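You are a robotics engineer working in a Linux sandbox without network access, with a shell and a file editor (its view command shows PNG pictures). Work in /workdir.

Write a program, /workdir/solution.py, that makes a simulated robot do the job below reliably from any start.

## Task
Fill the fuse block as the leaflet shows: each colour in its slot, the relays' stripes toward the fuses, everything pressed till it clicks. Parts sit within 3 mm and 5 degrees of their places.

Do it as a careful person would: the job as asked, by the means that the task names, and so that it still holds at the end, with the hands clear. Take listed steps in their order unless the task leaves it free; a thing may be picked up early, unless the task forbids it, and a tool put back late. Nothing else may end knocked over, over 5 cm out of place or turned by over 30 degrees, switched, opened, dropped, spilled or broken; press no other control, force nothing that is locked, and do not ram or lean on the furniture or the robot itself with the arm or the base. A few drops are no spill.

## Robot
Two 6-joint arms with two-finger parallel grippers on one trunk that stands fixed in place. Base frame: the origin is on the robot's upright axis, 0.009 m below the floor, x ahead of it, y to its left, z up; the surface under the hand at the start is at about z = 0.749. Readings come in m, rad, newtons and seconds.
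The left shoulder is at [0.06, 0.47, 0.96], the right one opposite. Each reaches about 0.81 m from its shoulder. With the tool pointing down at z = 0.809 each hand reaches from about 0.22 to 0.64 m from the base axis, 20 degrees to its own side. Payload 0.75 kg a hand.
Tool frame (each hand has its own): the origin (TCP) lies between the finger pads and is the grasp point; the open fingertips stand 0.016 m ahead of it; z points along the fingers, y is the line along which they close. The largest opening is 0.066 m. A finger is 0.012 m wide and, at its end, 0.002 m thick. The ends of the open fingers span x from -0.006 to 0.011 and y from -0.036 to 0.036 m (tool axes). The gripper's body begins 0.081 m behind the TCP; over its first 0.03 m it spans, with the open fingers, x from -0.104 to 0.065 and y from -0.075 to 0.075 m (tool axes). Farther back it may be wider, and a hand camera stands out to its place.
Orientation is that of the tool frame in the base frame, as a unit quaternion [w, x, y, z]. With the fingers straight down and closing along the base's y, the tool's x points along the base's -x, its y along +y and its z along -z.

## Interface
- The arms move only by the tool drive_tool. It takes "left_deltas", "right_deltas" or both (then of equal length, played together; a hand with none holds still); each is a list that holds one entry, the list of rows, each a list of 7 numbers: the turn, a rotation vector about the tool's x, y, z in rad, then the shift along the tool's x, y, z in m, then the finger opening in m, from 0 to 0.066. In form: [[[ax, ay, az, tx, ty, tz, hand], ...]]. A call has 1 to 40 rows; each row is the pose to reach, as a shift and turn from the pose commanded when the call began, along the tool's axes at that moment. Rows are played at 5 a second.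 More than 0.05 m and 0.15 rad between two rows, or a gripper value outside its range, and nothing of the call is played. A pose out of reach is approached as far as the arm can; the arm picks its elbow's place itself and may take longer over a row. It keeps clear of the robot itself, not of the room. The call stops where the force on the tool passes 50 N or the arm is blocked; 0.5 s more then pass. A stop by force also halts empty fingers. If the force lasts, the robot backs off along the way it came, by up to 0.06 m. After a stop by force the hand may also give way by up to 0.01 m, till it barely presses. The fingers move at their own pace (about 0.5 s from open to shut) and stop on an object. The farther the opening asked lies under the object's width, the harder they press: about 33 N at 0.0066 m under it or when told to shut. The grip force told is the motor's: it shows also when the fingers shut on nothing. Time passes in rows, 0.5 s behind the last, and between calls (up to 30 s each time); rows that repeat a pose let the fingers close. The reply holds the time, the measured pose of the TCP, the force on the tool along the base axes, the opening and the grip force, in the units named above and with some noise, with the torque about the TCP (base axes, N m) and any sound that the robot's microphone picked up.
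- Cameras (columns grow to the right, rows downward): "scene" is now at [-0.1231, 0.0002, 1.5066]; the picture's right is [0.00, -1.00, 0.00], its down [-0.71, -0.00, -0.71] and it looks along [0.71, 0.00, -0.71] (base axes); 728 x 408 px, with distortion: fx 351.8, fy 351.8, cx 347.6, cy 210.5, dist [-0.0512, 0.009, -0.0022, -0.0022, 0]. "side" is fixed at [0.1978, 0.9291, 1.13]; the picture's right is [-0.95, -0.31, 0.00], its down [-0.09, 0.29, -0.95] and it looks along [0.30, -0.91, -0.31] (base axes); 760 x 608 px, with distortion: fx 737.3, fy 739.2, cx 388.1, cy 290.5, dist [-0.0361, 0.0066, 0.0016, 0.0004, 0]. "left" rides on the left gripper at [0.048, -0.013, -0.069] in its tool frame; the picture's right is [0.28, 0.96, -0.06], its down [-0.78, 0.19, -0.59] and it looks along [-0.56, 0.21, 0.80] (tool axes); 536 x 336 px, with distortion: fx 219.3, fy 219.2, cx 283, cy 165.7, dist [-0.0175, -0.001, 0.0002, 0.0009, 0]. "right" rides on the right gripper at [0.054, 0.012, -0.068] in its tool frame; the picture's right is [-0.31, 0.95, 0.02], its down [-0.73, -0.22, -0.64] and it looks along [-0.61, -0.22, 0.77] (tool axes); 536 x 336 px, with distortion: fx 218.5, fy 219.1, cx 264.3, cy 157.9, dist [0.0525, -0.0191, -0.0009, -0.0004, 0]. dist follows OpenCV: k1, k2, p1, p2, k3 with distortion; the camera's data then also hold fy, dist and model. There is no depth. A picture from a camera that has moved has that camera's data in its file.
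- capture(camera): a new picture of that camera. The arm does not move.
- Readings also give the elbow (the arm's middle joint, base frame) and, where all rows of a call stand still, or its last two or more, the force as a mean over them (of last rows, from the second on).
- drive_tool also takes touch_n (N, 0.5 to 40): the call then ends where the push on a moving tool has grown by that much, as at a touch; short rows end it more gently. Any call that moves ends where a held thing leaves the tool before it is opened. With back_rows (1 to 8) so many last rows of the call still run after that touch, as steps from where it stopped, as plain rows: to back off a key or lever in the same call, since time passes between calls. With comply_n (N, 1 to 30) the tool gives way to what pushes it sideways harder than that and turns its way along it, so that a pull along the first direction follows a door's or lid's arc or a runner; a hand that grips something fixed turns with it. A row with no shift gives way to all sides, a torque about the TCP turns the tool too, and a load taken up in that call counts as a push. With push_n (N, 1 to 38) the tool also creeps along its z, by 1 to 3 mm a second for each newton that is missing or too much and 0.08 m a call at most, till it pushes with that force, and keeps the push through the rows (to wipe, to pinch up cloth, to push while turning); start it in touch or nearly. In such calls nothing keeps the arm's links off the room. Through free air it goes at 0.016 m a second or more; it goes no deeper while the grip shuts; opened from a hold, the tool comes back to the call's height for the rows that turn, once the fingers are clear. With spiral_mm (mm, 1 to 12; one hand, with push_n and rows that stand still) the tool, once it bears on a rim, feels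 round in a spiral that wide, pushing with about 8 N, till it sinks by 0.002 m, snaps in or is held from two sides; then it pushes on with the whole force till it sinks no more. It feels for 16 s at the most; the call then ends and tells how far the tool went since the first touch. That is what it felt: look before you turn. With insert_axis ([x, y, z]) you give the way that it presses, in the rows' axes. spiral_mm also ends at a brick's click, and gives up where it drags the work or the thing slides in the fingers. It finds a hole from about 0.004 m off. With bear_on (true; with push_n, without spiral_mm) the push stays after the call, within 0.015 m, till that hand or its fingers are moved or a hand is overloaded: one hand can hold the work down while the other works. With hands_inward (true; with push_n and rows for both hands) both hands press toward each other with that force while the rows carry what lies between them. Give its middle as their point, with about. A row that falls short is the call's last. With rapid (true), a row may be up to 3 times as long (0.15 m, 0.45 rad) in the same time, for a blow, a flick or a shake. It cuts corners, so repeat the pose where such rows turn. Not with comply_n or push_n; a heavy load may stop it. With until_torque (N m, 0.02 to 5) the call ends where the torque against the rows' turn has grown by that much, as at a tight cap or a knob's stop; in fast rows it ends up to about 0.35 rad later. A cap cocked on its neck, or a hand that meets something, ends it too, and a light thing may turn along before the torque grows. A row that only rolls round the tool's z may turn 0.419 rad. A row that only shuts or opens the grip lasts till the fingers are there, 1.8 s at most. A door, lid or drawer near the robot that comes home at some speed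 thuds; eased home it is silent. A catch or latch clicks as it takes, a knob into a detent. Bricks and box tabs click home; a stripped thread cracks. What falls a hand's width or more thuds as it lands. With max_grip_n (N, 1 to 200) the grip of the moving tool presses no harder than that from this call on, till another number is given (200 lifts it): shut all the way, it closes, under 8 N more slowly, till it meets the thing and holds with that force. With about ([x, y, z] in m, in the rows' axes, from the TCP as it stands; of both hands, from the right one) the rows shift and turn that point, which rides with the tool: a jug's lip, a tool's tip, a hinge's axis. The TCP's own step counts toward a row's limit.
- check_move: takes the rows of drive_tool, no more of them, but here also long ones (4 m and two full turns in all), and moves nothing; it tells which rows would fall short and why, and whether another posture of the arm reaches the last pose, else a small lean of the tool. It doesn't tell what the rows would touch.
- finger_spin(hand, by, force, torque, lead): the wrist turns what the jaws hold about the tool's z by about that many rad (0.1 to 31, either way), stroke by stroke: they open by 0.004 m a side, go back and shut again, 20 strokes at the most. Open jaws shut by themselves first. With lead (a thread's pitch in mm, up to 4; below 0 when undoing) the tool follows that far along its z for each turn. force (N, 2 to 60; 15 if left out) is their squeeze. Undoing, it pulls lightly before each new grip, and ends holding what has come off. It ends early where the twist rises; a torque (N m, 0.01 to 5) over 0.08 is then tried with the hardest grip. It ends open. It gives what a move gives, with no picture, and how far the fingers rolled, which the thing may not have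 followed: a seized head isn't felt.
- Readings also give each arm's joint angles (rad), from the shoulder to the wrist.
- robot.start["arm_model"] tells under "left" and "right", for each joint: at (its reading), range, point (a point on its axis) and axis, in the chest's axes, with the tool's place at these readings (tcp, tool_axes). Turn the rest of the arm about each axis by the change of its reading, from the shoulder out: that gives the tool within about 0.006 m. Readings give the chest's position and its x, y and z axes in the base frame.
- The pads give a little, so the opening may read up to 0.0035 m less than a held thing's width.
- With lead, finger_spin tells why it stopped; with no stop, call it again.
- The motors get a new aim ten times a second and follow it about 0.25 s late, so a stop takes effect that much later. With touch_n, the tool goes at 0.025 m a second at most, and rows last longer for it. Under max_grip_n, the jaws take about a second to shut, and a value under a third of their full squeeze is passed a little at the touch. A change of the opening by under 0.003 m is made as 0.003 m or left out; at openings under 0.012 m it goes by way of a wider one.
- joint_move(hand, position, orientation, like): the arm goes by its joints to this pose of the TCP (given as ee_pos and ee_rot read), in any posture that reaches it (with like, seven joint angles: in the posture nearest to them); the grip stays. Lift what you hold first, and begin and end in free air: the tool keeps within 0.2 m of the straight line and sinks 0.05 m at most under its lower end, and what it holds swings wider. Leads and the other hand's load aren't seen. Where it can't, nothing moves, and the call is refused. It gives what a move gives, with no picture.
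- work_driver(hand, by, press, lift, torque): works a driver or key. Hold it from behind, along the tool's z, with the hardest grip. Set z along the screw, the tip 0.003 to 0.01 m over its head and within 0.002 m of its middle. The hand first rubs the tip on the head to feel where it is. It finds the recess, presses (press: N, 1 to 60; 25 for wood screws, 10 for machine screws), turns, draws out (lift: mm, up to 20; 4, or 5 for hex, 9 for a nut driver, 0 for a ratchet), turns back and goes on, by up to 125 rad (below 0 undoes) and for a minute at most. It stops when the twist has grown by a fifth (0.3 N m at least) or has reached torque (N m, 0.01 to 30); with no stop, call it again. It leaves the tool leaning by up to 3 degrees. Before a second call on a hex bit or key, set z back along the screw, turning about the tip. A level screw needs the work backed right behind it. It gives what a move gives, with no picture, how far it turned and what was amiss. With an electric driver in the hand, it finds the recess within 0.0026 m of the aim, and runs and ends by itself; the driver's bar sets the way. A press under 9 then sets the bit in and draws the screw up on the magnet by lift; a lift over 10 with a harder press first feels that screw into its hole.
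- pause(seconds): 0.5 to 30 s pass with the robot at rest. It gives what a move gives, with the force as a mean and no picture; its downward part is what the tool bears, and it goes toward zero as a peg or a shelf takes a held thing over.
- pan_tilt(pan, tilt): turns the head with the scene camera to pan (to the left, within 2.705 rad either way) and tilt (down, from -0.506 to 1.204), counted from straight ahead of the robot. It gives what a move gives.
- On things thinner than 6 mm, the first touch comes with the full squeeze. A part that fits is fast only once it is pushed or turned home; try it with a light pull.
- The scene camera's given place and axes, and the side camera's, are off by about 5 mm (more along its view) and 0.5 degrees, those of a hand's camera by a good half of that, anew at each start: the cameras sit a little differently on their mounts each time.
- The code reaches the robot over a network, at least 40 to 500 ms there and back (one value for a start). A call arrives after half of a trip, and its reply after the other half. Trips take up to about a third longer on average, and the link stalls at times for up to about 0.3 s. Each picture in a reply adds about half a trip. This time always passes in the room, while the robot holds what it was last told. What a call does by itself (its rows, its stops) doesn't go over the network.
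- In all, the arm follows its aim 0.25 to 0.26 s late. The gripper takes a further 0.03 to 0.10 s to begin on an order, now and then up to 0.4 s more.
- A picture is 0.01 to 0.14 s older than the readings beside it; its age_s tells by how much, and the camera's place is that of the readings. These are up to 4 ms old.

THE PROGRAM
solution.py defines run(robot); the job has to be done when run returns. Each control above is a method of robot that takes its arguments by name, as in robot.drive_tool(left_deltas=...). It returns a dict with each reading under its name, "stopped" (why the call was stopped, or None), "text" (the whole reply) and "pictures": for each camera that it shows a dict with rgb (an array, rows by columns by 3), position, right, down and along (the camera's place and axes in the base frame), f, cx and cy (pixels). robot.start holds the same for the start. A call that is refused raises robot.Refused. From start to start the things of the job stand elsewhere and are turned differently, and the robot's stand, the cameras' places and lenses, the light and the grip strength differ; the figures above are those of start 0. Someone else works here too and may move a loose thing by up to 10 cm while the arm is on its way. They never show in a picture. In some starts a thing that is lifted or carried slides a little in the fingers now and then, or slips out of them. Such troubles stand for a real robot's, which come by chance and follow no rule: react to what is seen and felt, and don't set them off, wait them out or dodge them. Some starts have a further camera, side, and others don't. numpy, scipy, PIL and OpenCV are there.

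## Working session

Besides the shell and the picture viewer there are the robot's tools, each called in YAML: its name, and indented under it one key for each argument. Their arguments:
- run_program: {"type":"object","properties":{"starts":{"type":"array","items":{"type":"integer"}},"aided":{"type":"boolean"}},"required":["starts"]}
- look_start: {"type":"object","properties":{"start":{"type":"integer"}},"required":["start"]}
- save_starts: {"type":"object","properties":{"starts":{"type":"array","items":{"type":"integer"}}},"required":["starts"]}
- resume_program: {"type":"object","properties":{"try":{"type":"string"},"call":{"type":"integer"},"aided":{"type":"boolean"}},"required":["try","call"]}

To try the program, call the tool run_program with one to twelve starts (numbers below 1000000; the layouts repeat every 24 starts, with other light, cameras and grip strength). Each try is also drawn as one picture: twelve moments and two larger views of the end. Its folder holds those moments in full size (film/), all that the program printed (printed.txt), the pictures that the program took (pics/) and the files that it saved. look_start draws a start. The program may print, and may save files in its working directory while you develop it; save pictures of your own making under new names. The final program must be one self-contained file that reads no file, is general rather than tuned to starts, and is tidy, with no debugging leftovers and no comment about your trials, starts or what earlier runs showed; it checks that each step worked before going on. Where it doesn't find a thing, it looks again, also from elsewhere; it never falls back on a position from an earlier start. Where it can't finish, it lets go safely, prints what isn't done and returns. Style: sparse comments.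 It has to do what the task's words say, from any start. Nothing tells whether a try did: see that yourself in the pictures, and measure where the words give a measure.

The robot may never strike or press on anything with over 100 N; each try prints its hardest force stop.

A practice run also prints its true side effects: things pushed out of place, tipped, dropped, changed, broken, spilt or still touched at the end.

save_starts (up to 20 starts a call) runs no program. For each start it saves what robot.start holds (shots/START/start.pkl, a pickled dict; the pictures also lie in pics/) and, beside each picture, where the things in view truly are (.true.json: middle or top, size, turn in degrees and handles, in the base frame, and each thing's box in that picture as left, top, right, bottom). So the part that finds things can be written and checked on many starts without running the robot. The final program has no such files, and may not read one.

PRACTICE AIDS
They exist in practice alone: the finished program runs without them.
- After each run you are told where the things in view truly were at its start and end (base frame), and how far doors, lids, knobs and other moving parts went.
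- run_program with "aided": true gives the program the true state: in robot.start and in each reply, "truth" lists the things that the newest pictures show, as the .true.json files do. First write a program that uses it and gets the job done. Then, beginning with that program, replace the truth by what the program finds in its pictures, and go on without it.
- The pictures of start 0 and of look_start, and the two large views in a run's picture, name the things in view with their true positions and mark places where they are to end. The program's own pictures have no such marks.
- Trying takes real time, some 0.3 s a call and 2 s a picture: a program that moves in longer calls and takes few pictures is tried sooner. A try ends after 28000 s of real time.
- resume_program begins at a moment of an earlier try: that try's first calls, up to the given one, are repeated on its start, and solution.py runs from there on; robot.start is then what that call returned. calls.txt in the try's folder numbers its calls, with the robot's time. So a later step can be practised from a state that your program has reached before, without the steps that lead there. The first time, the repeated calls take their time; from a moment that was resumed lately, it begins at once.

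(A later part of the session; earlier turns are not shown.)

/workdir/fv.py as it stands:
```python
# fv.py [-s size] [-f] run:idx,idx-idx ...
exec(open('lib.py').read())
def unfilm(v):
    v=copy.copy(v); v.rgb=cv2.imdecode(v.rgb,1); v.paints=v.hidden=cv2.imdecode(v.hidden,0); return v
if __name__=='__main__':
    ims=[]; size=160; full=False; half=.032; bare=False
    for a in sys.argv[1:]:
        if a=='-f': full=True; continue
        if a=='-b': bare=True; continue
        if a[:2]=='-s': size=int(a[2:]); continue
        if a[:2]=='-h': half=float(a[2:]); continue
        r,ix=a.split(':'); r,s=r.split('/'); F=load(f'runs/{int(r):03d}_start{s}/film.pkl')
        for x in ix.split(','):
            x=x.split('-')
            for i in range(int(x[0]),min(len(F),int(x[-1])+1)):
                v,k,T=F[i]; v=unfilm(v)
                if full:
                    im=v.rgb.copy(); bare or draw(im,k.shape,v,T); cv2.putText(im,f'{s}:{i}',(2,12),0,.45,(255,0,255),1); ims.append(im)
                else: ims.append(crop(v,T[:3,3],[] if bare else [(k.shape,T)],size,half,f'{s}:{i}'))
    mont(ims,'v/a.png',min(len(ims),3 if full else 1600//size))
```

```bash
cd /workdir && cat src/55_parts.py src/58_leaflet.py; cat rep.sh odd.sh nt.sh
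```

```text
# ---------------------------------------------------------------- the loose parts

COLOURS = "red", "orange", "yellow", "green", "blue", "black", "white"
RED, ORANGE, YELLOW, GREEN, BLUE, BLACK, WHITE, EDGY = range(8)
PART_HUES = np.array([4, 30, 55, 132, 218])
HUES = np.array([(-2, 17), (27, 11), (54, 15), (132, 32), (218, 24)])


def tints(hue):
    """How well hues match each of the bright colours."""
    return ramp(HUES[:, 1] - abs((hue[..., None] - HUES[:, 0] + 180) % 360 - 180), -3, 3).astype(np.float32)


def find_paints(rig, view):
    """Maps of where each colour, or else corners, show that the table, the trays and the block don't account for."""
    table, plate, rail, plain, gaudy = range(5)
    labels = np.zeros(view.size, np.uint8)
    bodies = [(apply(T, solid), rail if i else plate) for shape, T in rig.trays for i, solid in enumerate(shape.solids)]
    bodies += [(apply(rig.block(), BLOCK.solids[1]), rail), (apply(rig.block(), BLOCK.solids[0]), plain)]
    sheet = apply(rig.leaflet, LEAFLET.points)
    bodies += [(apply(rig.block(), SEATS[-1] + drum(12, (0, 3))), gaudy), (np.r_[sheet, np.minimum(sheet, [9, 9, rig.table])], gaudy),
               (grid((0.1, 0.19), np.linspace(-0.62, 0.62, 30), (rig.table, rig.table + 0.06)), gaudy)]
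    bodies += [(apply(rig.block() @ T, kind.shape.solids[0]), gaudy) for kind, T in rig.seated.values()]
    for points, label in bodies:
        view.cover(labels, points, value=label)
    may_be = [cv2.dilate(np.uint8(labels == label), np.ones((5, 5))) for label in range(5)]

    hue, saturation, value = cv2.split(view.hsv)
    small, bare = view.hsv[2::4, 2::4], ((labels == table) & (view.hidden == 0) & (abs(hue - 45) < 35) & (value > 0.5))[2::4, 2::4]
    weight = bare + np.float32(1e-4)
    for _ in range(3):
        wood = cv2.GaussianBlur(small * weight[..., None], (0, 0), 10) / cv2.GaussianBlur(weight, (0, 0), 10)[..., None]
        weight = (bare / (1 + norm((small - wood) / [10, 0.08, 0.4]) ** 4) + 1e-4).astype(np.float32)
    wood_hue, wood_saturation, wood_value = cv2.split(cv2.resize(wood, view.size[::-1]))
    shade = 0.3 * np.clip(1 - value / wood_value, 0, 0.5)
    richer = ramp(saturation - wood_saturation - shade + 0.02 * np.clip(abs(hue - wood_hue) - 8, 0, 40), 0.07, 0.2)
    paler = ramp(saturation / (wood_saturation + 0.01), 0.7, 0.45)

    paints = np.zeros(view.size + (8,), np.float32)
    paints[..., :5] = tints(hue) * (ramp(saturation * np.minimum(1, 2.5 * value), 0.15, 0.35) * np.where(may_be[table], richer, 1))[..., None]
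    paints[..., BLUE] *= np.where(may_be[plate], ramp(saturation, 0.5, 0.62), 1)
    neutral = ramp(saturation, 0.27, 0.17) * np.where(may_be[table], paler, 1) * (1 - may_be[rail])
    neutral *= 1 - may_be[plate] * tints(hue)[..., BLUE] * ramp(saturation, 0.08, 0.16)
    paints[..., BLACK] = np.maximum(ramp(value, 0.42, 0.28) * ramp(saturation * value, 0.2, 0.12), neutral * ramp(value, 1.1, 0.8))
    paints[..., WHITE] = neutral * ramp(value, 0.6, 0.9)
    paints[..., BLACK:] *= 1 - may_be[plain][..., None]
    paints[..., :BLACK] *= 1 - (may_be[plain] * ramp(saturation * value, 0.4, 0.25))[..., None]
    corners = sum(cv2.cornerMinEigenVal(layer, 7) for layer in cv2.split(view.lab))
    corners *= cv2.erode(np.uint8((labels == table) & (view.hidden == 0)), np.ones((15, 15)))
    paints[..., EDGY] = 0.5 * cv2.morphologyEx(ramp(corners, 2.5, 8), cv2.MORPH_CLOSE, np.ones((21, 21)))
    view.paints = np.uint8(255 * paints * (1 - (may_be[gaudy] | view.hidden))[..., None])
    del view.lab, view.hsv


def spot_paints(rig, views):
    """Places where the views agree on a part-sized patch of one colour: strength, colour, point."""
    step, heights = 0.004, rig.table + np.array([5, 14, 24, 34, 58]) * MM
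    votes = []
    for z in heights:
        total, weights = 0, 5
        points = ground_points(z, step)
        for view in views:
            pixels = view.project(points)
            weight = view.shows(pixels) * (view.depth(points) > 0.02) / np.clip(norm(points - view.T[:3, 3]), 0.15, 0.35) ** 2
            weight *= in_sight(points, view.T[:3, 3], BLOCK.boxes(rig.block())[:1] + LEAFLET.boxes(rig.leaflet)[:1])
            total, weights = total + sample(view.paints, pixels) * weight[..., None], weights + weight[..., None]
        share = (total / weights / 255).astype(np.float32)
        votes.append(cv2.GaussianBlur(share, (0, 0), 0.006 / step) - cv2.GaussianBlur(share, (0, 0), 0.03 / step))
    votes = np.array(votes)
    peaks = np.argwhere((votes == ndimage.maximum_filter(votes, (7, 9, 9, 1))) & (votes > 0.15))
    return sorted(((votes[k, v, u, c], c, np.r_[AREA[0] + step * np.array([u, v]), heights[k]]) for k, v, u, c in peaks),
                  key=lambda spot: -spot[0])


def pale_places(rig):
    """Points over the trays and the block, against which black and white parts hardly show."""
    trays = [apply(T, grid(range(-75, 76, 25), range(-75, 76, 25), [30]) * MM) for shape, T in rig.trays if shape is TRAYS[1]]
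    return np.concatenate(trays + [apply(rig.block(), grid(range(-125, 126, 25), range(-50, 51, 25), [15]) * MM)])


class Kind:
    """A sort of part. Its frame lies in the middle of its body, z away from the blades."""

    def __init__(self, name, body, blades, alike, same, colours, round_=False):
        self.name, self.colours, self.round = name, colours, round_
        self.body, self.shape = Shape([body], 0.006 - 0.002 * round_), Shape([body] + blades, 0.0022)
        self.half = body.max(0)
        self.travel = -self.shape.corners[:, 2].min() - self.half[2] if blades else STUD_HEIGHT
        self.alike, self.same = pose(alike), pose(same)
        self.core = grid(*[(-0.62, 0, 0.62) if round_ else (-0.8, -0.3, 0.3, 0.8)] * 3) * self.half

    def lean(self, T):
        """How far it is from lying or standing level."""
        up = T[2, :3]
        return np.arccos(min(1, max(*abs(up), norm(up[:2]) * self.round)))

    def agree(self, A, B):
        return np.trace((inv(B) @ A @ self.same)[:, :3, :3], 0, 1, 2).max() > 2.91

    def turns(self):
        """All the ways that the body can lie, coarsely; the square ones come first."""
        angles = grid(np.arange(0, 91, 15), np.arange(0, 180, 180 if self.round else 15), np.arange(0, 360, 10))
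        tilt, roll, yaw = angles[np.argsort((angles[:, :2] % 90 > 0).sum(1), kind="stable")].T * DEG
        turns = rot_z(yaw) @ rot_x(tilt) @ rot_z(roll)
        keys = (turns * [0, 0, 1] if self.round else turns).reshape(-1, 9)
        new, kept = np.ones(len(turns), bool), []
        while new.any():
            kept.append(turns[new.argmax()])
            new &= (keys @ (kept[-1] @ self.alike[:, :3, :3]).reshape(-1, 9).T).max(1) < (0.99 if self.round else 2.975)
        return np.array(kept)


def blade(x, y, along_x, width, z):
    a, b = (width / 2, 0.4) if along_x else (0.4, width / 2)
    return slab((x - a, x + a), (y - b, y + b), z)


HALF_TURNS = rot_z(np.array([0, np.pi]))
ROLLS = np.concatenate([rot_x(flip) @ rot_z(np.arange(0, 180, 15) * DEG) for flip in (0, np.pi)])
FUSE = Kind("fuse", slab(14.6, 4.45, 10.8), [blade(x, 0, True, 8, (-23.5, -10.8)) for x in (-8, 8)],
            np.array([np.eye(3), rot_x(np.pi)]), HALF_TURNS, (RED, ORANGE, YELLOW, GREEN, BLUE))
RELAY = Kind("relay", slab(13.8, 13.8, 12.4),
             [blade(x, y, y > 5, 6.3, (-24.5, -12.5)) for x, y in ((0, 8.7), (-8.3, 1), (8.3, 1), (0, -7.9))]
             + [slab(11, (-12.4, -8.5), (12.72, 12.75))],
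             Rotation.create_group("O").as_matrix(), np.eye(3)[None], (BLACK, WHITE))
CAN = Kind("can", drum(15, (-15.5, 15.5)), [blade(x, 0, False, 6.3, (-27.5, -15.5)) for x in (-5.9, 5.9)],
           ROLLS, HALF_TURNS, (WHITE,), True)
CAP = Kind("cap", drum(11, (-10, 10)), [], np.eye(3)[None], rot_z(np.arange(0, 360, 15) * DEG), (RED,), True)
KINDS = FUSE, RELAY, CAN, CAP
LEVEL, LOOSE = [0.004] * 3 + [0.004, 0.004, 0.2], [0.004] * 3 + [0.2] * 3
SURE = 0.75
STRIPE = grid(np.linspace(-9, 9, 7), [-10.5], [12.5]) * MM


class Part:
    """A loose part as fitted to some views: its pose, its colour and how well they bear it out."""

    def __init__(self, kind, T, share, views, boxes):
        self.kind, self.T, self.share = kind, T, share
        self.failed, self.checked, self.plain = [], False, True
        top = np.where(abs(T[2, :3]) == abs(T[2, :3]).max(), np.sign(T[2, :3]) * kind.half, kind.core)
        patches, tops = (self.patches(points, views, boxes) for points in (kind.core, top))
        if kind in (FUSE, CAP):
            tones = np.array([np.median(np.c_[(h + 80) % 360 - 80, s][s >= np.median(s)], 0) for h, s, _ in tops])
            hue, saturation = tones[tones[:, 0].argsort()].T
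            weight = ramp(saturation, 0.35, 0.65) + 0.05 * saturation + 1e-6
            weight *= abs(hue - hue[np.searchsorted(weight.cumsum(), weight.sum() / 2)]) < 15
            self.hue = np.average(hue + np.clip(hue, 0, 50) * (saturation - 0.7) / 2, weights=weight)
            misses = abs(self.hue - PART_HUES)
            self.colour = min(kind.colours, key=lambda colour: misses[colour])
            self.plain = np.diff(np.sort(misses))[0] > 10 and weight.sum() > 0.9
            fills = [np.mean(np.maximum(tints(h)[:, self.colour] * ramp(s, 0.3, 0.65), 0.5 * ramp(s, 0.6, 0.7))) for h, s, _ in patches]
            self.fill = max(ramp(max(fills), 0.1, 0.4), ramp(share, 0.6, 0.8) * (self.colour in (ORANGE, YELLOW)))
        else:
            _, saturation, value = np.concatenate(patches, 1)
            shade = (np.percentile(value, 25) + np.percentile(np.concatenate(tops, 1)[2], 25)) / 2
            self.colour = BLACK if kind is RELAY and shade < 0.95 else WHITE
            self.plain = kind is CAN or abs(shade - 0.95) > 0.15
            self.value = np.array([shade] * 3)  # dev
            self.fill = ramp(np.mean(ramp(saturation * np.minimum(value, 1), 0.3, 0.15)), 0.3, 0.7)
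        self.stripe = self.stripe_evidence(views, boxes) if kind is RELAY else 0
        self.score = share + 0.15 * self.stripe + 0.1 * (kind is CAN) * ramp(share, 0.55, 0.7)
        self.worth = self.score - 0.5 * (1 - self.fill)

    def patches(self, points, views, boxes):
        """Hue, saturation and brightness at these points, for each view that shows them."""
        points = apply(self.T, points)
        seen = [(view, view.project(points[in_sight(points, view.T[:3, 3], boxes)])) for view in views]
        patches = [sample(view.hsv, pixels, None, cv2.INTER_NEAREST)[view.shows(pixels)] for view, pixels in seen if len(pixels)]
        return [patch.T for patch in patches if len(patch) > 5] or [np.array([[270], [0.35], [1]])]

    def explains(self, point, colour):
        """Whether a patch of colour at a point may be this part's body, blades or shadow."""
        foreign = colour in (RED, GREEN, BLUE) and colour != self.colour
        return not foreign and norm(apply(self.T, self.kind.shape.points) - point).min() < 0.014

    def overlaps(self, other):
        points = apply(inv(self.T) @ other.T, other.kind.core)
        low, high = self.kind.shape.corners.min(0), self.kind.half
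        return ((points > low) & (points < high)).all(1).mean() > 0.15

    def stripe_evidence(self, views, boxes):
        """From -1, where the views show no stripe at its place, to 1, where they do."""
        total, weights = 0, 0.5
        for view in views:
            points = apply(self.T, np.r_[STRIPE, STRIPE * [1, -1, 1]])
            pixels = view.project(points)
            weight = ramp(unit(view.T[:3, 3] - points[3]) @ self.T[:3, 2], 0.15, 0.5)
            weight *= np.mean(view.shows(pixels) & in_sight(points, view.T[:3, 3], boxes)) ** 2
            on, off = (sample(view.lab, pixels) @ [0, 1, 0.3]).reshape(2, -1)
            total += weight * (2 * ramp(np.percentile(on, 25) - np.percentile(off, 75), 1.5, 10) - 1)
            weights += weight
        return total / weights


def fit_part(rig, kind, views, point, colour=None, reach=0.016, known=None):
    """The likeliest part of a kind near a point, or None."""
    boxes = rig.fixtures()
    shifts = grid(*[np.arange(-reach, reach + MM, 0.002)] * 3)[::2]
    ball = (point + shifts)[:, None], np.array([kind.half.min()])
    room = rig.clearance(ball, boxes)
    shifts = shifts[(room > -0.006) & (room < 0.014)]
    if not len(shifts):
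        return None
    appeal = -norm(shifts) * 5
    for view in views * (colour is not None):
        paint = cv2.GaussianBlur(view.paints[..., colour], (0, 0), 0.006 * view.f[0] / max(view.depth(point), 0.05))
        appeal += sample(paint, view.project(point + shifts)) / 255 / len(views)
    square, starts = abs(kind.turns[:, 2]).max(1) > 0.999, []
    for turns in (kind.turns[square], kind.turns[~square]):
        poses, near = pose(turns, point), shifts[np.argsort(-appeal)[:90000 // len(turns)]]
        scores = np.concatenate([rate(kind.body, views, chunk, near) for chunk in np.array_split(poses, 8)])
        starts.append(shifted(poses, near[scores.argmax(1)])[np.argsort(-scores.max(1))])

    def sunk(T):
        points = apply(T, kind.body.points)
        return 0.2 * ramp(rig.clearance((points, np.zeros(len(points))), boxes), -0.004, -0.008)

    parts, guesses = [], [] if known is None else [known]
    for spread, starts in ((LEVEL, [*starts[0][:6], *(T for T in guesses if kind.lean(T) < 3 * DEG)]),
                           (LOOSE, [*starts[0][:2], *starts[1][:4], *guesses])):
        bodies = sorted((refine(kind.body, views, T, spread, boxes=boxes) for T in starts), key=lambda body: sunk(body[0]) - body[1])
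        tries = np.concatenate([T @ kind.alike for T, _ in bodies[:3 if kind is FUSE else 1]])
        for T in tries[apply(tries, kind.shape.corners)[..., 2].min(1) > rig.table - 0.009] if bodies[0][1] > 0.33 else ():
            T, share = refine(kind.shape, views, T, spread, boxes=boxes, reaches=(3, 2, 2))
            if spread is LOOSE:
                points = apply(T, kind.shape.points)
                propped = rig.clearance((points, np.zeros(len(points))), boxes, 0) < 0.006
                share -= 0.1 - 0.085 * propped * ramp(kind.lean(T), 4 * DEG, 8 * DEG)
            parts.append(Part(kind, T, share - sunk(T), views, boxes))
            parts[-1].score += 0.03 * (known is not None and kind.agree(T, known))
    if not parts:
        return None
    best = max(parts, key=lambda part: part.score)
    rivals = [part.score for part in parts if not kind.agree(part.T, best.T)]
    best.margin = best.score - max(rivals, default=0)
    return best


def views_of(rig, views, point, count):
    """A few of the views that show a point well, from sides that differ, cut down to its surroundings."""
    ring = point + grid((-0.016, 0, 0.016), (-0.016, 0, 0.016), [0.004])
    boxes = rig.fixtures()
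    places = np.array([view.T[:3, 3] for view in views])
    worth = np.array([np.mean(view.shows(view.project(ring)) & (view.depth(ring) > 0.03)) for view in views]) ** 3
    worth *= in_sight(ring, places[:, None], boxes).mean(1) * [view.f[0] for view in views] / norm(places - point)
    chosen = []
    while len(chosen) < count and worth.max() > 100:
        i = worth.argmax()
        chosen.append(views[i].around(point))
        worth *= ramp(norm(unit(places - point) - unit(places[i] - point)), 0.01, 0.4) ** 0.5
    return chosen


def find_parts(rig, views, spots, wanted):
    """The known parts and those that the views bear out at these spots, none overlapping a better one."""
    parts, tried = list(rig.parts), []
    for strength, colour, point in spots:
        for kind in KINDS:
            sure = [part for part in parts if part.worth > SURE]
            if (colour not in (*kind.colours, EDGY) or sum(part.kind is kind for part in sure) >= wanted[kind]
                    or any(part.explains(point, colour) for part in sure)
                    or any(other is kind and norm(place - point) < 0.008 for other, place in tried)):
                continue
            tried.append((kind, point))
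            shown = views_of(rig, views, point, 4)
            new = fit_part(rig, kind, shown, point, colour if strength and colour != EDGY else None) if len(shown) > 1 else None
            if new and new.worth > (0.68 if new.T[2, 3] > rig.state[2] or abs(new.T[1, 3]) > 0.6 else 0.5):
                rivals = [part for part in parts if part.overlaps(new) or new.overlaps(part)]
                if all(new.worth > part.worth for part in rivals):
                    parts = [part for part in parts if part not in rivals] + [new]
    return sorted(parts, key=lambda part: -part.worth)


# ---------------------------------------------------------------- the leaflet

SOCKETS = [RELAY] * 5 + [CAN] + [FUSE] * 11 + [CAP]
HUES_FROM_CAP = np.array([0, 15, 45, 132, 218])


def read_panel(view, leaflet):
    """The colour of each seat in the leaflet's view from above, or None if it isn't plain."""
    step = 0.0005
    xs, ys = np.arange(-0.11, 0.11, step), np.arange(-0.075, 0.075, step)
    pixels = view.project(apply(leaflet, LEAFLET_PANEL + grid([0], ys, xs)[:, ::-1])).reshape(len(ys), len(xs), 2)
    sheet, seen = sample(view.rgb, pixels).astype(np.float32), view.shows(pixels)
    light = np.where(seen, sheet.max(2) / np.percentile(sheet, 80) - 0.6, 0).astype(np.float32)
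    fits = []
    for scale in np.arange(0.33, 0.48, 0.015) / step:
        X, Y = np.meshgrid(*(np.arange(-round(half * scale), round(half * scale) + 1) / scale for half in (0.165, 0.09)))
        pattern = np.where((abs(X) < 0.145) & (abs(Y) < 0.071), -1, 1).astype(np.float32)
        for (x, y, _), kind in zip(SEATS, SOCKETS):
            pattern[(abs(X - x) < kind.half[0]) & (abs(Y - y) < kind.half[1])] = 0 if kind is RELAY else 3
        fits.append((*find_pattern(light, pattern / norm(pattern.ravel()), np.arange(-6, 7, 2) * DEG), scale))
    _, centre, turn, scale = max(fits)

    def patch(points):
        pixels = centre + (points @ rot_z(turn).T)[:, :2] * scale
        return sample(sheet, pixels)[sample(np.uint8(seen), pixels, 0) > 0]

    paper = np.median(patch(grid(np.arange(-0.14, 0.15, 0.01), (-0.087, 0.087), [0])), 0)
    patches = [patch(seat + grid(np.arange(-8, 9), np.arange(-8, 9), [0]) * MM) / paper for seat in SEATS]
    if min(map(len, patches)) < 150:
        return None
    strongest = [rgb[np.argsort(np.ptp(rgb, axis=1))[-50:]].mean(0) for rgb in patches]
    hue, saturation, _ = cv2.cvtColor(np.float32([strongest]), cv2.COLOR_RGB2HSV)[0].T
    bright = abs(wrap((hue[:, None] - hue[-1] - HUES_FROM_CAP) * DEG)).argmin(1)
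    colours = [WHITE if np.median(rgb) > 0.5 else BLACK for rgb in patches]
    colours = np.where((saturation > 0.35) & [kind is not RELAY for kind in SOCKETS], bright, colours).tolist()
    return colours if all(colour in kind.colours for colour, kind in zip(colours, SOCKETS)) else None


def read_leaflet(rig):
    for distance, arm in itertools.product((0.18, 0.22, 0.15, 0.26), rig.arms[::-1]):
        q, sight = rig.viewpoints(arm, apply(rig.leaflet, LEAFLET_PANEL + [0, 0, 0.01]), distance, 0.5)
        if len(q):
            view = rig.look(arm, q[np.argmax(sight @ rig.leaflet[:3, 2] - 0.02 * abs(q - arm.q).max(1))])
            colours = read_panel(view, rig.leaflet)
            if colours:
                return colours
    raise Trouble("the leaflet could not be read")
#!/bin/bash
cd /workdir; date; for d in runs/$(printf %03d $1)_*; do echo $d snap $(grep -c snap $d/notes.txt) pop $(grep -c "pop" $d/notes.txt) thud $(grep -c thud $d/notes.txt) caught $(grep -c CAUGHT $d/notes.txt); done
./odd.sh $1 | sed -E 's/TWIST -?[0-9]+ /w/g; s/P[0-9]+@8[0-9.]+ //g' | grep -vE "^[0-9]+ s[0-9]+ [a-z-]+( I[lr][34]:\([^)]*\)f[0-9]+ T[0-9./L]+[yz]? (h-?[0-9] )+P[0-9]+@[-0-9.]+ (w[-0-9.]+ )*(P[0-9]+@[-0-9.]+ )?(h-[0-9]+ TAMP 0.[7-9][0-9]* f[0-9]+ TAMPED True \[[^]]*\] )?OK)?$"
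#!/bin/bash
cd /workdir; python3 sm.py "$@" | grep -vE "^[0-9]+ s[0-9]+ [a-z-]+ I[lr][34]:\([^)]*\)f[0-9]+ T[0-9./L]+[yz]? (hov0.[45][0-9]* )?((h-[0-9] )+P[0-9]+@[-0-9.]+ OK|down)$" | cut -c1-400
#!/bin/bash
# nt.sh run start from to
awk -v a=$3 -v b=$4 '$1>=a && $1<=b' /workdir/runs/$(printf %03d $1)_start$2/notes.txt | grep -v "N'\]$" | cut -c1-260
```

```bash
cd /workdir && ./rep.sh 37; cat sm.py | head -60
```

```text
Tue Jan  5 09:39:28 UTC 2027
runs/037_start49 snap 17 pop 0 thud 1 caught 0
runs/037_start54 snap 18 pop 0 thud 0 caught 0
runs/037_start56 snap 18 pop 0 thud 0 caught 0
runs/037_start59 snap 18 pop 0 thud 0 caught 0
runs/037_start64 snap 18 pop 0 thud 0 caught 0
runs/037_start67 snap 18 pop 0 thud 0 caught 0
## runs/037_start49 1390 2309.3 ==== seat 16 fuse orange cpu 491 wall 3067 rss 745
343 s9 yel-fuse Il3:(0.53,0.34,t0,w0.85)f57 T0.6/28/28y h0 h-1 h-1 P27@7.5 w7.3 w7.1 h-6 FAILED h1 h0 h-0 h-0 FAILED h1 h0 h-0 h-1 FAILED h-0 h-1 h-1 h-2 P27@6.2 w6.3 w5.9 P33@1.6 OK
642 s16 ora-fuse Il5:(0.67,0.42,t90,w0.38)f118 stock stock
666 s16 ora-fuse Il4:(0.73,0.37,t90,w0.90)f123 T10.1/47/90z # drive_tool ['heard: thud, thud', 'stopped in row 21 (left hand): the held thing left the tool; the commanded pose is now the mea TROUBLE the part slipped out
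684 s16 ora-fuse Il3:orange-fuse(0.35,0.05,t93,w0.90)>Nonef129 stock stock
705 s16 ora-fuse stock
755 s16 ora-fuse Ir3:orange-fuse(0.22,-0.58,t79,w0.57)>Nonef132 stock
761 s16 ora-fuse stock
811 s16 ora-fuse stock
959 s12 yel-fuse Il3:(0.27,-0.00,t90,w0.89)f159 T1.6/40/50 h-0 h-2 h-2 w8.0 w7.3 h-5 FAILED h-1 h-2 P27@5.8 w5.6 w5.4 P33@1.4 OK
1041 s16 ora-fuse stock
1091 s16 ora-fuse stock
1138 s16 ora-fuse tight way -15.9 # drive_tool ["left hand out of reach, approached as far as the arm can: row 4 (row 4: the arm would meet the robot's body; short  Il5:(0.21,0.62,t9,w-0.06)f176 stock stock
1161 s16 ora-fuse stock
1221 s16 ora-fuse inf Ir5:orange-fuse(0.83,-0.56,t90,w0.53)>Nonef187 stock
1231 s16 ora-fuse stock
1281 s16 ora-fuse stock
1330 s16 ora-fuse tight way -7.0 stock
## runs/037_start54 857 1562.2 ==== seat 0 relay black cpu 259 wall 1948 rss 745
261 s3 bla-relay Ir3:(0.42,-0.30,t89,w0.90)f40 T0.6/47/47 TROUBLE the grip missed
275 s3 bla-relay Ir3:(0.42,-0.30,t90,w0.88)f44 T0.6/52/38 held0.49f48 h0 h-1 h-2 P27@6.7 w6.5 w2.5 OK
407 s8 ora-fuse Il3:(0.53,0.15,t0,w0.91)f72 T9.8/34/34y h-3 P27@9.4 w9.2 w6.3 P33@6.3 h-6 TAMP 0.52 f80 TAMPED False [ 4.2 -0.6 7.4] TAMP 0.39 f81 TROUBLE the fuse does not stand in its seat
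## runs/037_start56 904 1810.2 ==== seat 0 relay black cpu 298 wall 2202 rss 745
82 s5 whi-can Ir3:(0.50,-0.35,t90,w0.96)f0 T0.4/45/47 h-3 h-3 w0.8 P20@-1.0 OK
204 s2 bla-relay Il3:(0.27,-0.02,t90,w0.91)f28 T2.8/36/54 h-2 h-3 P38@-10.4 held0.24f35 h-22 FAILED h-4 P38@3.2 h-8 TAMP 0.76 f39 TAMPED False [ 2.7 -2.8 11. ] TAMP 0.45 f40 TROUBLE the relay does not stand in its seat
268 s2 bla-relay Il4:(0.59,0.04,t0,w0.81)f41 T4.6/54/54 h-2 h-2 P38@-9.4 h-21 FAILED held0.4f50 h1 h1 h1 h1 FAILED h-2 h-3 P38@3.9 h-7 TAMP 0.78 f55 TAMPED True [-1.5 -2. 0.1] OK
## runs/037_start59 1127 2055.7 ==== seat 0 relay black cpu 440 wall 2512 rss 744
100 s5 whi-can Ir3:(0.27,0.00,t90,w0.77)f5 T0.7/33/60 b0 h-4 w-0.3 P20@-1.4 OK
204 s0 bla-relay Ir3:(0.59,-0.21,t1,w0.93)f29 T6.9/10/20/L17 held0.38f33 TROUBLE out of reach down
263 s2 bla-relay Il3:(0.46,-0.16,t90,w0.98)f42 T4.9/59/34/L5 h0 h-2 P38@2.4 h-10 TAMP 0.53 f50 TAMPED False [0.1 0.1 4.2] TAMP 0.54 f51 TAMPED True [ 3.8 -1.8 2.4] OK
774 s10 red-fuse tight way -7.5 Il3:(0.25,0.30,t90,w0.91)f154 T14.9/10/90z down
## runs/037_start64 800 1374.3 ==== seat 0 relay black cpu 273 wall 1774 rss 744
105 s5 whi-can Il3:(0.27,0.00,t90,w0.81)f5 T0.7/45/47 h-1 h-3 w1.5 P20@-0.2 OK
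## runs/037_start67 871 1833.6 ==== seat 0 relay black cpu 417 wall 2198 rss 745
298 s0 bla-relay Il3:black-relay(0.57,0.35,t90,w0.88)>Nonef50 stock
725 s12 yel-fuse Il5:yellow-fuse(0.42,0.12,t180,w0.57)>orange-fuse(0.44,0.12,t90,w0.48)f155 stock
735 s12 yel-fuse Ir3:yellow-fuse(0.65,-0.11,t92,w0.51)>Nonef160 stock
742 s12 yel-fuse stock
790 s12 yel-fuse Il5:yellow-fuse(0.42,0.22,t32,w0.75)>orange-fuse(0.43,0.23,t90,w0.40)f163 stock stock
import sys,glob,re
# one line for each step
def steps(d):
    try: t=open(d+'/notes.txt').read()
    except: return []
    return re.split(r'(?m)^(?=\d+ [\d.]+ ====)',t)[1:]
def line(b):
    o=[]; L=b.strip().split('\n'); h=L[0].split(); o.append(f'{h[0]} s{h[4]} {h[6][:3]}-{h[5]}'); press=None
    for l in L[1:]:
        w=l.split()[2:]; r=' '.join(w)
        if not w: continue
        if w[0]!='press' and w[0]!='#' and press: o.append(press); press=None
        if w[0]=='inspect':
            f=re.findall(r' f(\d+)',r); o.append(f"I{w[1][0]}{w[2]}:{w[5][w[5].find('('):] if w[3].split('(')[0]==w[5].split('(')[0] else w[3]+'>'+w[5]}f{f[0] if f else ''}")
        elif w[0]=='plan' and min(float(x) for x in w[1:-2])>60: o.append('inf')
        elif w[0]=='take': o.append(f'T{w[1]}/{w[3]}/{w[4]}'+(f'/L{w[6]}' if w[6]!='0' else '')+('y' if w[-2]=='8.9' else 'z' if float(w[-2])>33 else ''))
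        elif w[0]=='hover' and float(w[1])<.55: o.append('hov'+w[1])
        elif w[0]=='held' and float(w[1])<.5: o.append('held'+w[1]+w[-1])
        elif w[0]=='height': o.append('h%.0f'%float(w[1]))
        elif w[0]=='press': press=f'P{w[1]}@{w[2]}'
        elif w[0]=='block' and w[1]=='0': o.append('b0')
        elif w[0]=='SEATED': o.append('OK')
        elif w[0] in('down','stock','stripes'): o.append(w[0])
        elif w[0].isupper() or w[0]=='tight': o.append(r[:60])
        elif w[0]=='#' and 'snap' not in r and not r.endswith(" N']"): o.append(r[:130])
    return ' '.join(o)
if __name__=='__main__':
  for a in sys.argv[1:]:
    r,_,ss=a.partition('/')
    for d in [f'runs/{int(r):03d}_start{s}' for s in ss.split(',')] if ss else sorted(glob.glob(f'runs/{int(r):03d}_*')):
        S=steps(d); print('##',d,S and S[-1].split('\n')[0])
        for b in S: print(line(b))
```

```bash
cd /workdir && ./nt.sh 37 56 204 330 | grep -v settle
```

```text
204 479.2     withdraw [ 0.1 -0.   0.5] [3.3, 3.4, -4.1] 0.0
204 479.2 ==== seat 2 relay black cpu 165 wall 693 rss 745
204 479.2  plan 16.3 2.8 1 black-relay(0.27,-0.02,t90,w0.91)
211 503.2  inspect left 3 black-relay(0.27,-0.02,t90,w0.91) -> black-relay(0.27,-0.02,t90,w0.91) [-0.1  0.1  0.9] 0.3 0 f28 f29 f30
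211 503.2  take 2.8 tilt 36 54 lean 0  [-0. -8.  3.] 27.6 40.6
213 507.4   hover 0.77 [-0.6  0.4 -0.7] f31
217 514.3   shut -0.7 [ 1.4 -0.1  2.3  8.5 -3.4 -0.7]
219 516.6   held 0.6 [0.1 0.  0.1] [-0. -0. -0.] f32
221 520.9   held 0.74 [0.1 0.1 0.1] [0. 0. 0.] f33
221 520.9   block 6 2.6 [0.5 0.  0.  0.1]
223 523.5   held 0.67 [ 0.2 -0.   0.1] [-0.  -0.1  0. ] f34
223 523.5   block 7 3.7 [0.  0.1 0.  0.9]
228 531.9   height -2.5 [0.7 1.3] False
229 536.8   height -3.4 [0.1 0.6] False
230 538.1   press 12 7.7 [3.3, -4.2, 7.8] 43 False
231 539.4   press 20 3.1 [-5.3, 6.3, 17.9] 40 False
232 540.6   press 27 2.5 [1.0, -2.3, 25.7] 40 False
233 541.9   press 33 2.4 [0.2, 0.4, 32.4] 40 False
234 543.2   press 38 -10.4 [2.6, -1.0, 34.0] 35 False
236 544.3     wide 0.24 0.39 [ 0.4  4.3  3.1 31.4 -5.4  4.2]
236 544.3   held 0.24 [ 0.1 -0.5  0.3] [-0.   0.  -0.1] f35
236 544.3   height -22.0 [-0.4 -6.3] False
236 544.3   FAILED
239 548.4     wide 0.3 0.56 [  0.6   4.6   9.2 252.1  -5.1   7.5]
239 548.4   held 0.56 [10.2  0.6 -1.7] [ 0.2 14.4 -0.5] f36
239 548.4   block 7 3.7 [-0.2 -0.2  0.  -0.9]
241 551.5     wide 0.53 0.55 [  0.2   1.7   2.2 -99.2   5.    3.5]
241 551.5   held 0.53 [ 0.1  0.3 -0.1] [0.  0.3 0. ] f37
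241 551.5   block 8 4.0 [-0.2  0.3  0.  -0.8]
245 558.8   height -3.6 [1.6 0.4] False
246 560.0   press 12 3.7 [-4.2, 4.3, 10.2] 30 False
247 561.3   press 20 3.1 [-0.3, 0.5, 19.9] 29 False
248 562.6   press 27 3.1 [4.6, -5.1, 25.2] 29 False
249 563.9   press 33 3.2 [1.8, -3.9, 26.0] 29 False
250 565.1   press 38 3.2 [2.0, -2.3, 28.4] 29 False
252 566.2   held 0.7 [0.9 0.6 0.1] [ 0.  -0.2  0.2] f38
252 566.2   height -8.3 [ 0.9 -3.1] False
253 568.1   release 12.0 [6.8 6.8 6.7 6.7 6.7 6.7 6.2 5.8 5.4]
254 569.8     withdraw [-0.  -1.1  2.2] [-1.2, 1.7, -3.7] -0.0
255 571.5     withdraw [-0.3  0.4  2.7] [-0.4, 1.0, -3.8] -0.0
257 573.6   TAMP 0.76 f39
264 584.9     tips [ 3.3  2.5 11.1]
264 584.9   TAMPED False [ 2.7 -2.8 11. ]
268 591.4   TAMP 0.45 f40
268 591.4 TROUBLE the relay does not stand in its seat 
268 591.4 ==== seat 2 relay black cpu 178 wall 828 rss 745
276 614.1  inspect left 4 black-relay(0.59,0.04,t0,w0.91) -> black-relay(0.59,0.04,t0,w0.81) [-4.   0.2  9.7] 0.27 0 f41 f42 f43 f44
276 614.1  take 4.6 tilt 54 54 lean 0  [-4.  0.  3.] 27.6 40.6
278 621.9   hover 0.75 [-0.2  0.1 -0.5] f45
282 628.9   shut -0.7 [1.5 0.5 0.1 3.1 6.7 7.5]
284 631.2   held 0.72 [0.2 0.2 0.1] [-0.1 -0.   0.1] f46
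286 633.2   held 0.66 [ 0.1 -0.6  0.2] [0.  0.  0.1] f47
286 633.2   block 14 1.9 [-0.1  0.7 -0.   0.6]
288 635.9   held 0.75 [-0.   0.2  0.1] [-0.1  0.   0.1] f48
288 635.9   block 12 0.7 [ 0.   0.2 -0.   0.5]
293 644.5   height -2.1 [0.8 0.3] False
294 649.4   height -2.3 [0.  0.1] False
295 650.7   press 12 9.5 [2.3, -3.8, 7.6] 46 False
296 652.0   press 20 5.6 [8.4, -4.8, 14.4] 45 False
297 653.2   press 27 4.2 [-2.6, 1.9, 25.4] 44 False
298 654.5   press 33 3.9 [1.1, -1.0, 31.6] 44 False
299 655.8   press 38 -9.4 [-0.3, -1.7, 32.6] 38 False
301 656.9     wide 0.26 0.5 [ 7.5 -0.4  0.4 -2.7 40.4  0.1]
301 656.9   held 0.5 [4.7 0.4 5.9] [-0.1 -2.3 -0.1] f49
301 656.9   height -20.8 [-0.7 -0.3] False
301 656.9   FAILED
304 660.9     wide 0.4 0.48 [  -0.8    0.    14.5   -0.8 -390.8   -0.3]
304 660.9   held 0.4 [ 0.1 -0.   0.2] [ 0.   0.  -0.1] f50
304 660.9   block 13 1.2 [-0.1 -0.1 -0.  -0.5]
306 663.8     wide 0.36 0.52 [  -1.8    0.2   14.7   -4.9 -378.7    3.1]
306 663.8   held 0.52 [11.2 -0.2 -9.7] [-0.  21.7 -0.4] f51
306 663.8   block 14 0.7 [-0.   0.1 -0.   0.9]
311 673.9   height 1.1 [1.9 2.6] False
312 678.8   height 0.9 [1.  1.8] False
313 683.7   height 0.8 [2.5 2.2] False
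314 688.6   height 1.0 [3.1 1.1] False
314 688.6   FAILED
317 692.0     wide 0.54 0.79 [ -2.2  -0.1  -0.2  -3.2 218.1  -0.6]
317 692.0   held 0.79 [-2.   0.1 -1.1] [ -0.2 -12.5  -0. ] f52
317 692.0   block 14 1.6 [ 0.   0.  -0.  -0.3]
319 695.1   held 0.82 [0.1 0.  0.1] [-0.1 -0.1 -0.1] f53
319 695.1   block 13 1.4 [ 0.   0.1 -0.1  0.1]
325 704.8   height -1.9 [ 1.1 -0.8] False
326 709.8   height -2.9 [ 0.7 -1.4] False
327 711.1   press 12 8.0 [9.0, -5.0, 8.4] 39 False
328 712.3   press 20 5.0 [7.7, -4.6, 14.1] 37 False
329 713.6   press 27 3.9 [-4.9, 1.2, 25.5] 37 False
330 714.9   press 33 3.9 [-2.2, -0.2, 31.5] 37 False
```

```bash
cd /workdir && ./nt.sh 37 54 407 480 | grep -v settle
```

```text
407 791.2     withdraw [-0.4 -0.2  1. ] [0.6, -0.5, -4.2] -0.1
407 791.2 SEATED 6
407 791.2 ==== seat 8 fuse orange cpu 188 wall 1052 rss 745
407 791.2  plan 9.5 8.4 0 orange-fuse(0.53,0.15,t0,w0.95)
413 802.5  inspect left 3 orange-fuse(0.53,0.15,t0,w0.95) -> orange-fuse(0.53,0.15,t0,w0.91) [-2.1  1.3 -0.7] 0.25 27 f72 f73 f74
413 802.5  take 9.8 tilt 34 34 lean 0  [0. 0. 5.] 8.9 21.9
415 805.8   hover 0.87 [-0.   0.3 -0.3] f75
419 811.9   shut -1.1 [ 0.8 -0.3 -0.4  4.1  1.7  3.3]
421 814.1   held 0.78 [ 0.1 -0.3  0.1] [-0. -0. -0.] f76
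423 817.1   held 0.78 [-0.  -0.1  0. ] [-0. -0. -0.] f77
423 817.1   block 11 1.5 [-0.1  0.1  0.  -0.4]
425 819.7   held 0.77 [-0. -0. -0.] [-0. -0. -0.] f78
425 819.7   block 11 0.5 [ 0.1  0.1 -0.  -0.7]
429 826.3   height -3.0 [ 0.1 -1. ] False
430 827.5   press 12 9.5 [9.7, -7.5, 10.6] 24 False
431 828.6   press 20 9.7 [6.5, -6.0, 18.6] 26 False
432 829.8   press 27 9.4 [11.4, -9.0, 26.5] 26 False
433 831.1   TWIST 2 9.2
434 832.7   TWIST -2 6.3
435 833.9   press 33 6.3 [3.7, -3.5, 14.8] 13 False
437 834.8   held 0.76 [ 0.   0.3 -0. ] [-0.1 -0.  -0. ] f79
437 834.8   height -6.4 [-0.1  0.3] False
438 837.4   release 12.0 [8.2 8.3 8.3 8.3 8.4 8.5 8.6 8.8 8.9]
439 838.9     withdraw [1.3 0.4 4. ] [8.0, -6.0, -3.3] -0.1
440 840.5     withdraw [ 0.1 -0.5  1.3] [0.6, -0.7, -4.7] -0.1
443 848.0   TAMP 0.52 f80
447 854.9     tips [0.5 4.3 7.5]
447 854.9   TAMPED False [ 4.2 -0.6  7.4]
451 860.8   TAMP 0.39 f81
451 860.8 TROUBLE the fuse does not stand in its seat 
451 860.8 ==== seat 8 fuse orange cpu 195 wall 1141 rss 745
457 872.0  inspect right 3 orange-fuse(0.54,-0.05,t0,w0.91) -> orange-fuse(0.54,-0.05,t13,w0.91) [0.4 4.7 5. ] 0.28 31 f82 f83 f84
457 872.0  take 3.7 tilt 34 47 lean 0  [0. 0. 2.] 8.9 21.9
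459 876.9   hover 0.87 [ 0.   0.3 -0.3] f85
465 885.5   shut -1.1 [-1.2 -1.1  1.8 -4.6  7.1 -3.8]
467 887.7   held 0.75 [ 0.2 -0.4  0.1] [ 0. -0. -0.] f86
469 890.1   held 0.77 [ 0.  -0.1  0.1] [ 0. -0.  0.] f87
469 890.1   block 7 16.5 [-0.9  0.3 -0.   0.8]
471 892.7   held 0.7 [ 0.2 -0.1  0.2] [ 0. -0.  0.] f88
471 892.7   block 8 9.9 [ 0.2  0.  -0.  -1. ]
475 899.3   height -3.2 [-1.3  0.2] False
476 900.4   press 12 4.7 [1.7, 0.6, 9.4] 94 False
477 901.6   press 20 3.7 [-2.6, -1.3, 18.7] 93 False
478 902.8    # drive_tool ['heard: snap']
478 902.8   press 27 -0.9 [3.8, 3.2, 23.4] 92 True
480 904.9   release 4.0 [ 1.8  1.7  1.5  1.3  0.8  0.3 -0.2 -0.7 -1.2]
```

```bash
cd /workdir && ./nt.sh 37 67 725 871 | grep -vE "settle|withdraw|press|release"; grep -m1 stock runs/037_start67/notes.txt; ./nt.sh 37 67 298 330 | grep -vE "settle|withdraw|press|release"
```

```text
725 1517.9 SEATED 13
725 1517.9 ==== seat 12 fuse yellow cpu 347 wall 1865 rss 745
725 1517.9  plan 16.0 22.4 0 yellow-fuse(0.42,0.12,t180,w0.57)
735 1539.2  inspect left 5 yellow-fuse(0.42,0.12,t180,w0.57) -> orange-fuse(0.44,0.12,t90,w0.48) [11.6 -6.  -7.2] 0.27 32 f155 f156 f157 f158 f159
735 1539.2 stock
735 1539.2 ==== seat 12 fuse yellow cpu 358 wall 1891 rss 745
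735 1539.2  plan 22.4 0 yellow-fuse(0.65,-0.11,t92,w0.51)
742 1560.4  inspect right 3 yellow-fuse(0.65,-0.11,t92,w0.51) -> None None None None f160 f161 f162
742 1560.4 stock
742 1560.4 ==== seat 12 fuse yellow cpu 362 wall 1907 rss 745
790 1640.2 outline 0.59 [ 0.1 -0.7 -0.6 -0.  -0.  -3.9]
790 1640.2 tray 6861.126953125 [0.48 0.69] [-0.1  1.5  1.2]
790 1640.2 tray 6432.0 [0.85 0.62] [ 7.7 -0.4 -0.5]
790 1640.2 stock red-cap(0.34,-0.01,t0,w0.95) yellow-fuse(0.40,0.56,t90,w0.88) yellow-fuse(0.42,0.22,t32,w0.75) orange-fuse(0.86,-0.48,t90,w0.56) white-can(0.45,0.38,t90,w0.54)
790 1640.2 ==== seat 12 fuse yellow cpu 386 wall 1985 rss 745
790 1640.2  plan 2.2 0.7 1 yellow-fuse(0.42,0.22,t32,w0.75)
800 1682.1  inspect left 5 yellow-fuse(0.42,0.22,t32,w0.75) -> orange-fuse(0.43,0.23,t90,w0.40) [13.1  5.3  3.6] 0.01 34 f163 f164 f165 f166 f167
800 1682.1 stock
814 1706.0 outline 0.58 [ 0.3 -0.3 -0.5 -0.  -0.  -4.1]
814 1706.0 tray 6858.97265625 [0.54 0.75] [1.5 2.7 0.6]
814 1706.0 tray 6416.5 [0.88 0.74] [ 6.3 -0.4  1.2]
814 1706.0 stock
814 1706.0 ==== seat 12 fuse yellow cpu 403 wall 2043 rss 745
814 1706.0  plan 2.2 0 yellow-fuse(0.40,0.56,t90,w0.88)
820 1725.7  inspect left 3 yellow-fuse(0.40,0.56,t90,w0.88) -> yellow-fuse(0.40,0.56,t90,w0.86) [0.7 0.3 1.4] 0.31 54 f168 f169 f170
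820 1725.7  take 1.5 tilt 36 54 lean 0  [-0. -2. -1.] 29.2 42.2
822 1730.6   hover 0.84 [ 0.4  0.  -0.5] f171
826 1737.8   shut -1.1 [ 4.4 -1.1  0.4 -3.4 23.5  3.2]
828 1740.1   held 0.7 [-0.8 -0.6 -0. ] [-0.   0.2  0.1] f172
830 1746.1   held 0.85 [-0.3 -0.1 -0. ] [-0.   0.3  0. ] f173
830 1746.1   block 11 2.4 [ 0.5 -0.   0.  -3. ]
832 1748.9   held 0.85 [-0.   0.   0.1] [-0.   0.2  0. ] f174
832 1748.9   block 8 1.0 [-0.2  0.   0.  -0.4]
835 1754.6   height -0.8 [-0.4  1.2] False
836 1759.5   height -3.7 [-0.6  1.7] False
838 1762.2    # drive_tool ['heard: snap']
842 1767.8 SEATED 12
842 1767.8 ==== seat 17 cap red cpu 406 wall 2114 rss 745
842 1767.8  plan 0.8 0 red-cap(0.34,-0.01,t0,w0.95)
848 1788.7  inspect left 3 red-cap(0.34,-0.01,t0,w0.95) -> red-cap(0.34,-0.01,t0,w0.92) [ 0.3 -0.2  0.2] 0.95 10 f175 f176 f177
848 1788.7  take 0.8 tilt 44 44 lean 0  [0. 0. 1.] 22.0 35.0
850 1794.0   hover 0.89 [ 0.1  0.3 -0.2] f178
853 1799.7   shut -1.4 [-0.1  1.  -0.3 -7.1 -3.  -1.3]
855 1802.0   held 0.84 [ 0.2 -0.1  0.1] [-0.  0. -0.] f179
857 1809.3   held 0.84 [ 0. -0.  0.] [-0.  0. -0.] f180
857 1809.3   block 3 3.0 [0.1 0.1 0.  4.3]
859 1812.0   held 0.76 [-0.  0.  0.] [-0. -0. -0.] f181
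859 1812.0   block 2 0.3 [ 0.2 -0.2 -0.   0.4]
863 1819.1   height -0.8 [-1.1 -1.4] False
864 1824.0   height -7.9 [ 0.4 -0.1] False
867 1827.7    # drive_tool ['heard: snap']
871 1833.6 SEATED 17
871 1833.6 ==== seat 0 relay black cpu 417 wall 2198 rss 745
83 195.9 stock black-relay(0.51,0.37,t0,w1.00) red-cap(0.34,-0.01,t0,w0.95) black-relay(0.47,-0.26,t90,w0.94) green-fuse(0.31,0.23,t90,w0.93) green-fuse(0.54,0.30,t90,w0.92) orange-fuse(0.70,0.38,t90,w0.91) red-fuse(0.51,-0.12,t0,w0.90) yellow-fuse(0.46,-0.12,t0,w0.89) blue-fuse(0.46,-0.18,t0,w0.89) red-fuse(0.67,0.45,t90,w0.89) black-relay(0.57,0.35,t90,w0.88) yellow-fuse(0.59,0.52,t90,w0.88) orange-fuse(0.51,-0.18,t0,w0.86) white-can(0.62,-0.20,t90,w0.81) blue-fuse(0.45,-0.14,t51,w0.81) white-relay(0.38,-0.22,t90,w0.79) white-relay(0.52,0.42,t0,w0.74) yellow-fuse(0.42,0.12,t180,w0.57) white-can(0.45,0.38,t90,w0.54) yellow-fuse(0.65,-0.11,t92,w0.51)
298 678.9 SEATED 1
298 678.9 ==== seat 0 relay black cpu 240 wall 915 rss 745
298 678.9  plan 10.7 0 black-relay(0.57,0.35,t90,w0.88)
304 689.7  inspect left 3 black-relay(0.57,0.35,t90,w0.88) -> None None None None f50 f51 f52
304 689.7 stock green-fuse(0.54,0.30,t90,w0.92) black-relay(0.56,0.38,t90,w0.84)
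304 689.7 ==== seat 0 relay black cpu 244 wall 928 rss 745
304 689.7  plan 10.7 0 black-relay(0.56,0.38,t90,w0.84)
310 704.1  inspect left 3 black-relay(0.56,0.38,t90,w0.84) -> black-relay(0.56,0.38,t90,w0.89) [0.  0.6 0.1] 0.36 0 f53 f54 f55
310 704.1  take 10.7 tilt 10 80 lean 0  [ 0.  0. -1.] 27.6 40.6
312 708.0   hover 0.82 [-0.1 -0.2 -0.8] f56
316 714.9   shut -0.7 [-0.9 -0.3 -0.9  3.6 -4.3  0.1]
318 717.2   held 0.79 [ 0.4 -0.2  0.4] [0.1 0.  0. ] f57
321 725.8   down [ 1.4 -0.7  1.3]
324 730.5 ==== seat 0 relay black cpu 248 wall 963 rss 745
324 730.5  plan 4.1 0 black-relay(0.27,0.04,t90,w0.89)
330 741.3  inspect left 3 black-relay(0.27,0.04,t90,w0.89) -> black-relay(0.27,0.04,t91,w0.92) [ 1.3 -0.6  2.5] 0.37 0 f58 f59 f60
330 741.3  take 4.0 tilt 57 34 lean 0  [4. 0. 7.] 27.6 40.6
```

```bash
cd /workdir && python3 fv.py -s220 -h.045 37/67:155-172 && echo ok
```

```text
ok
```

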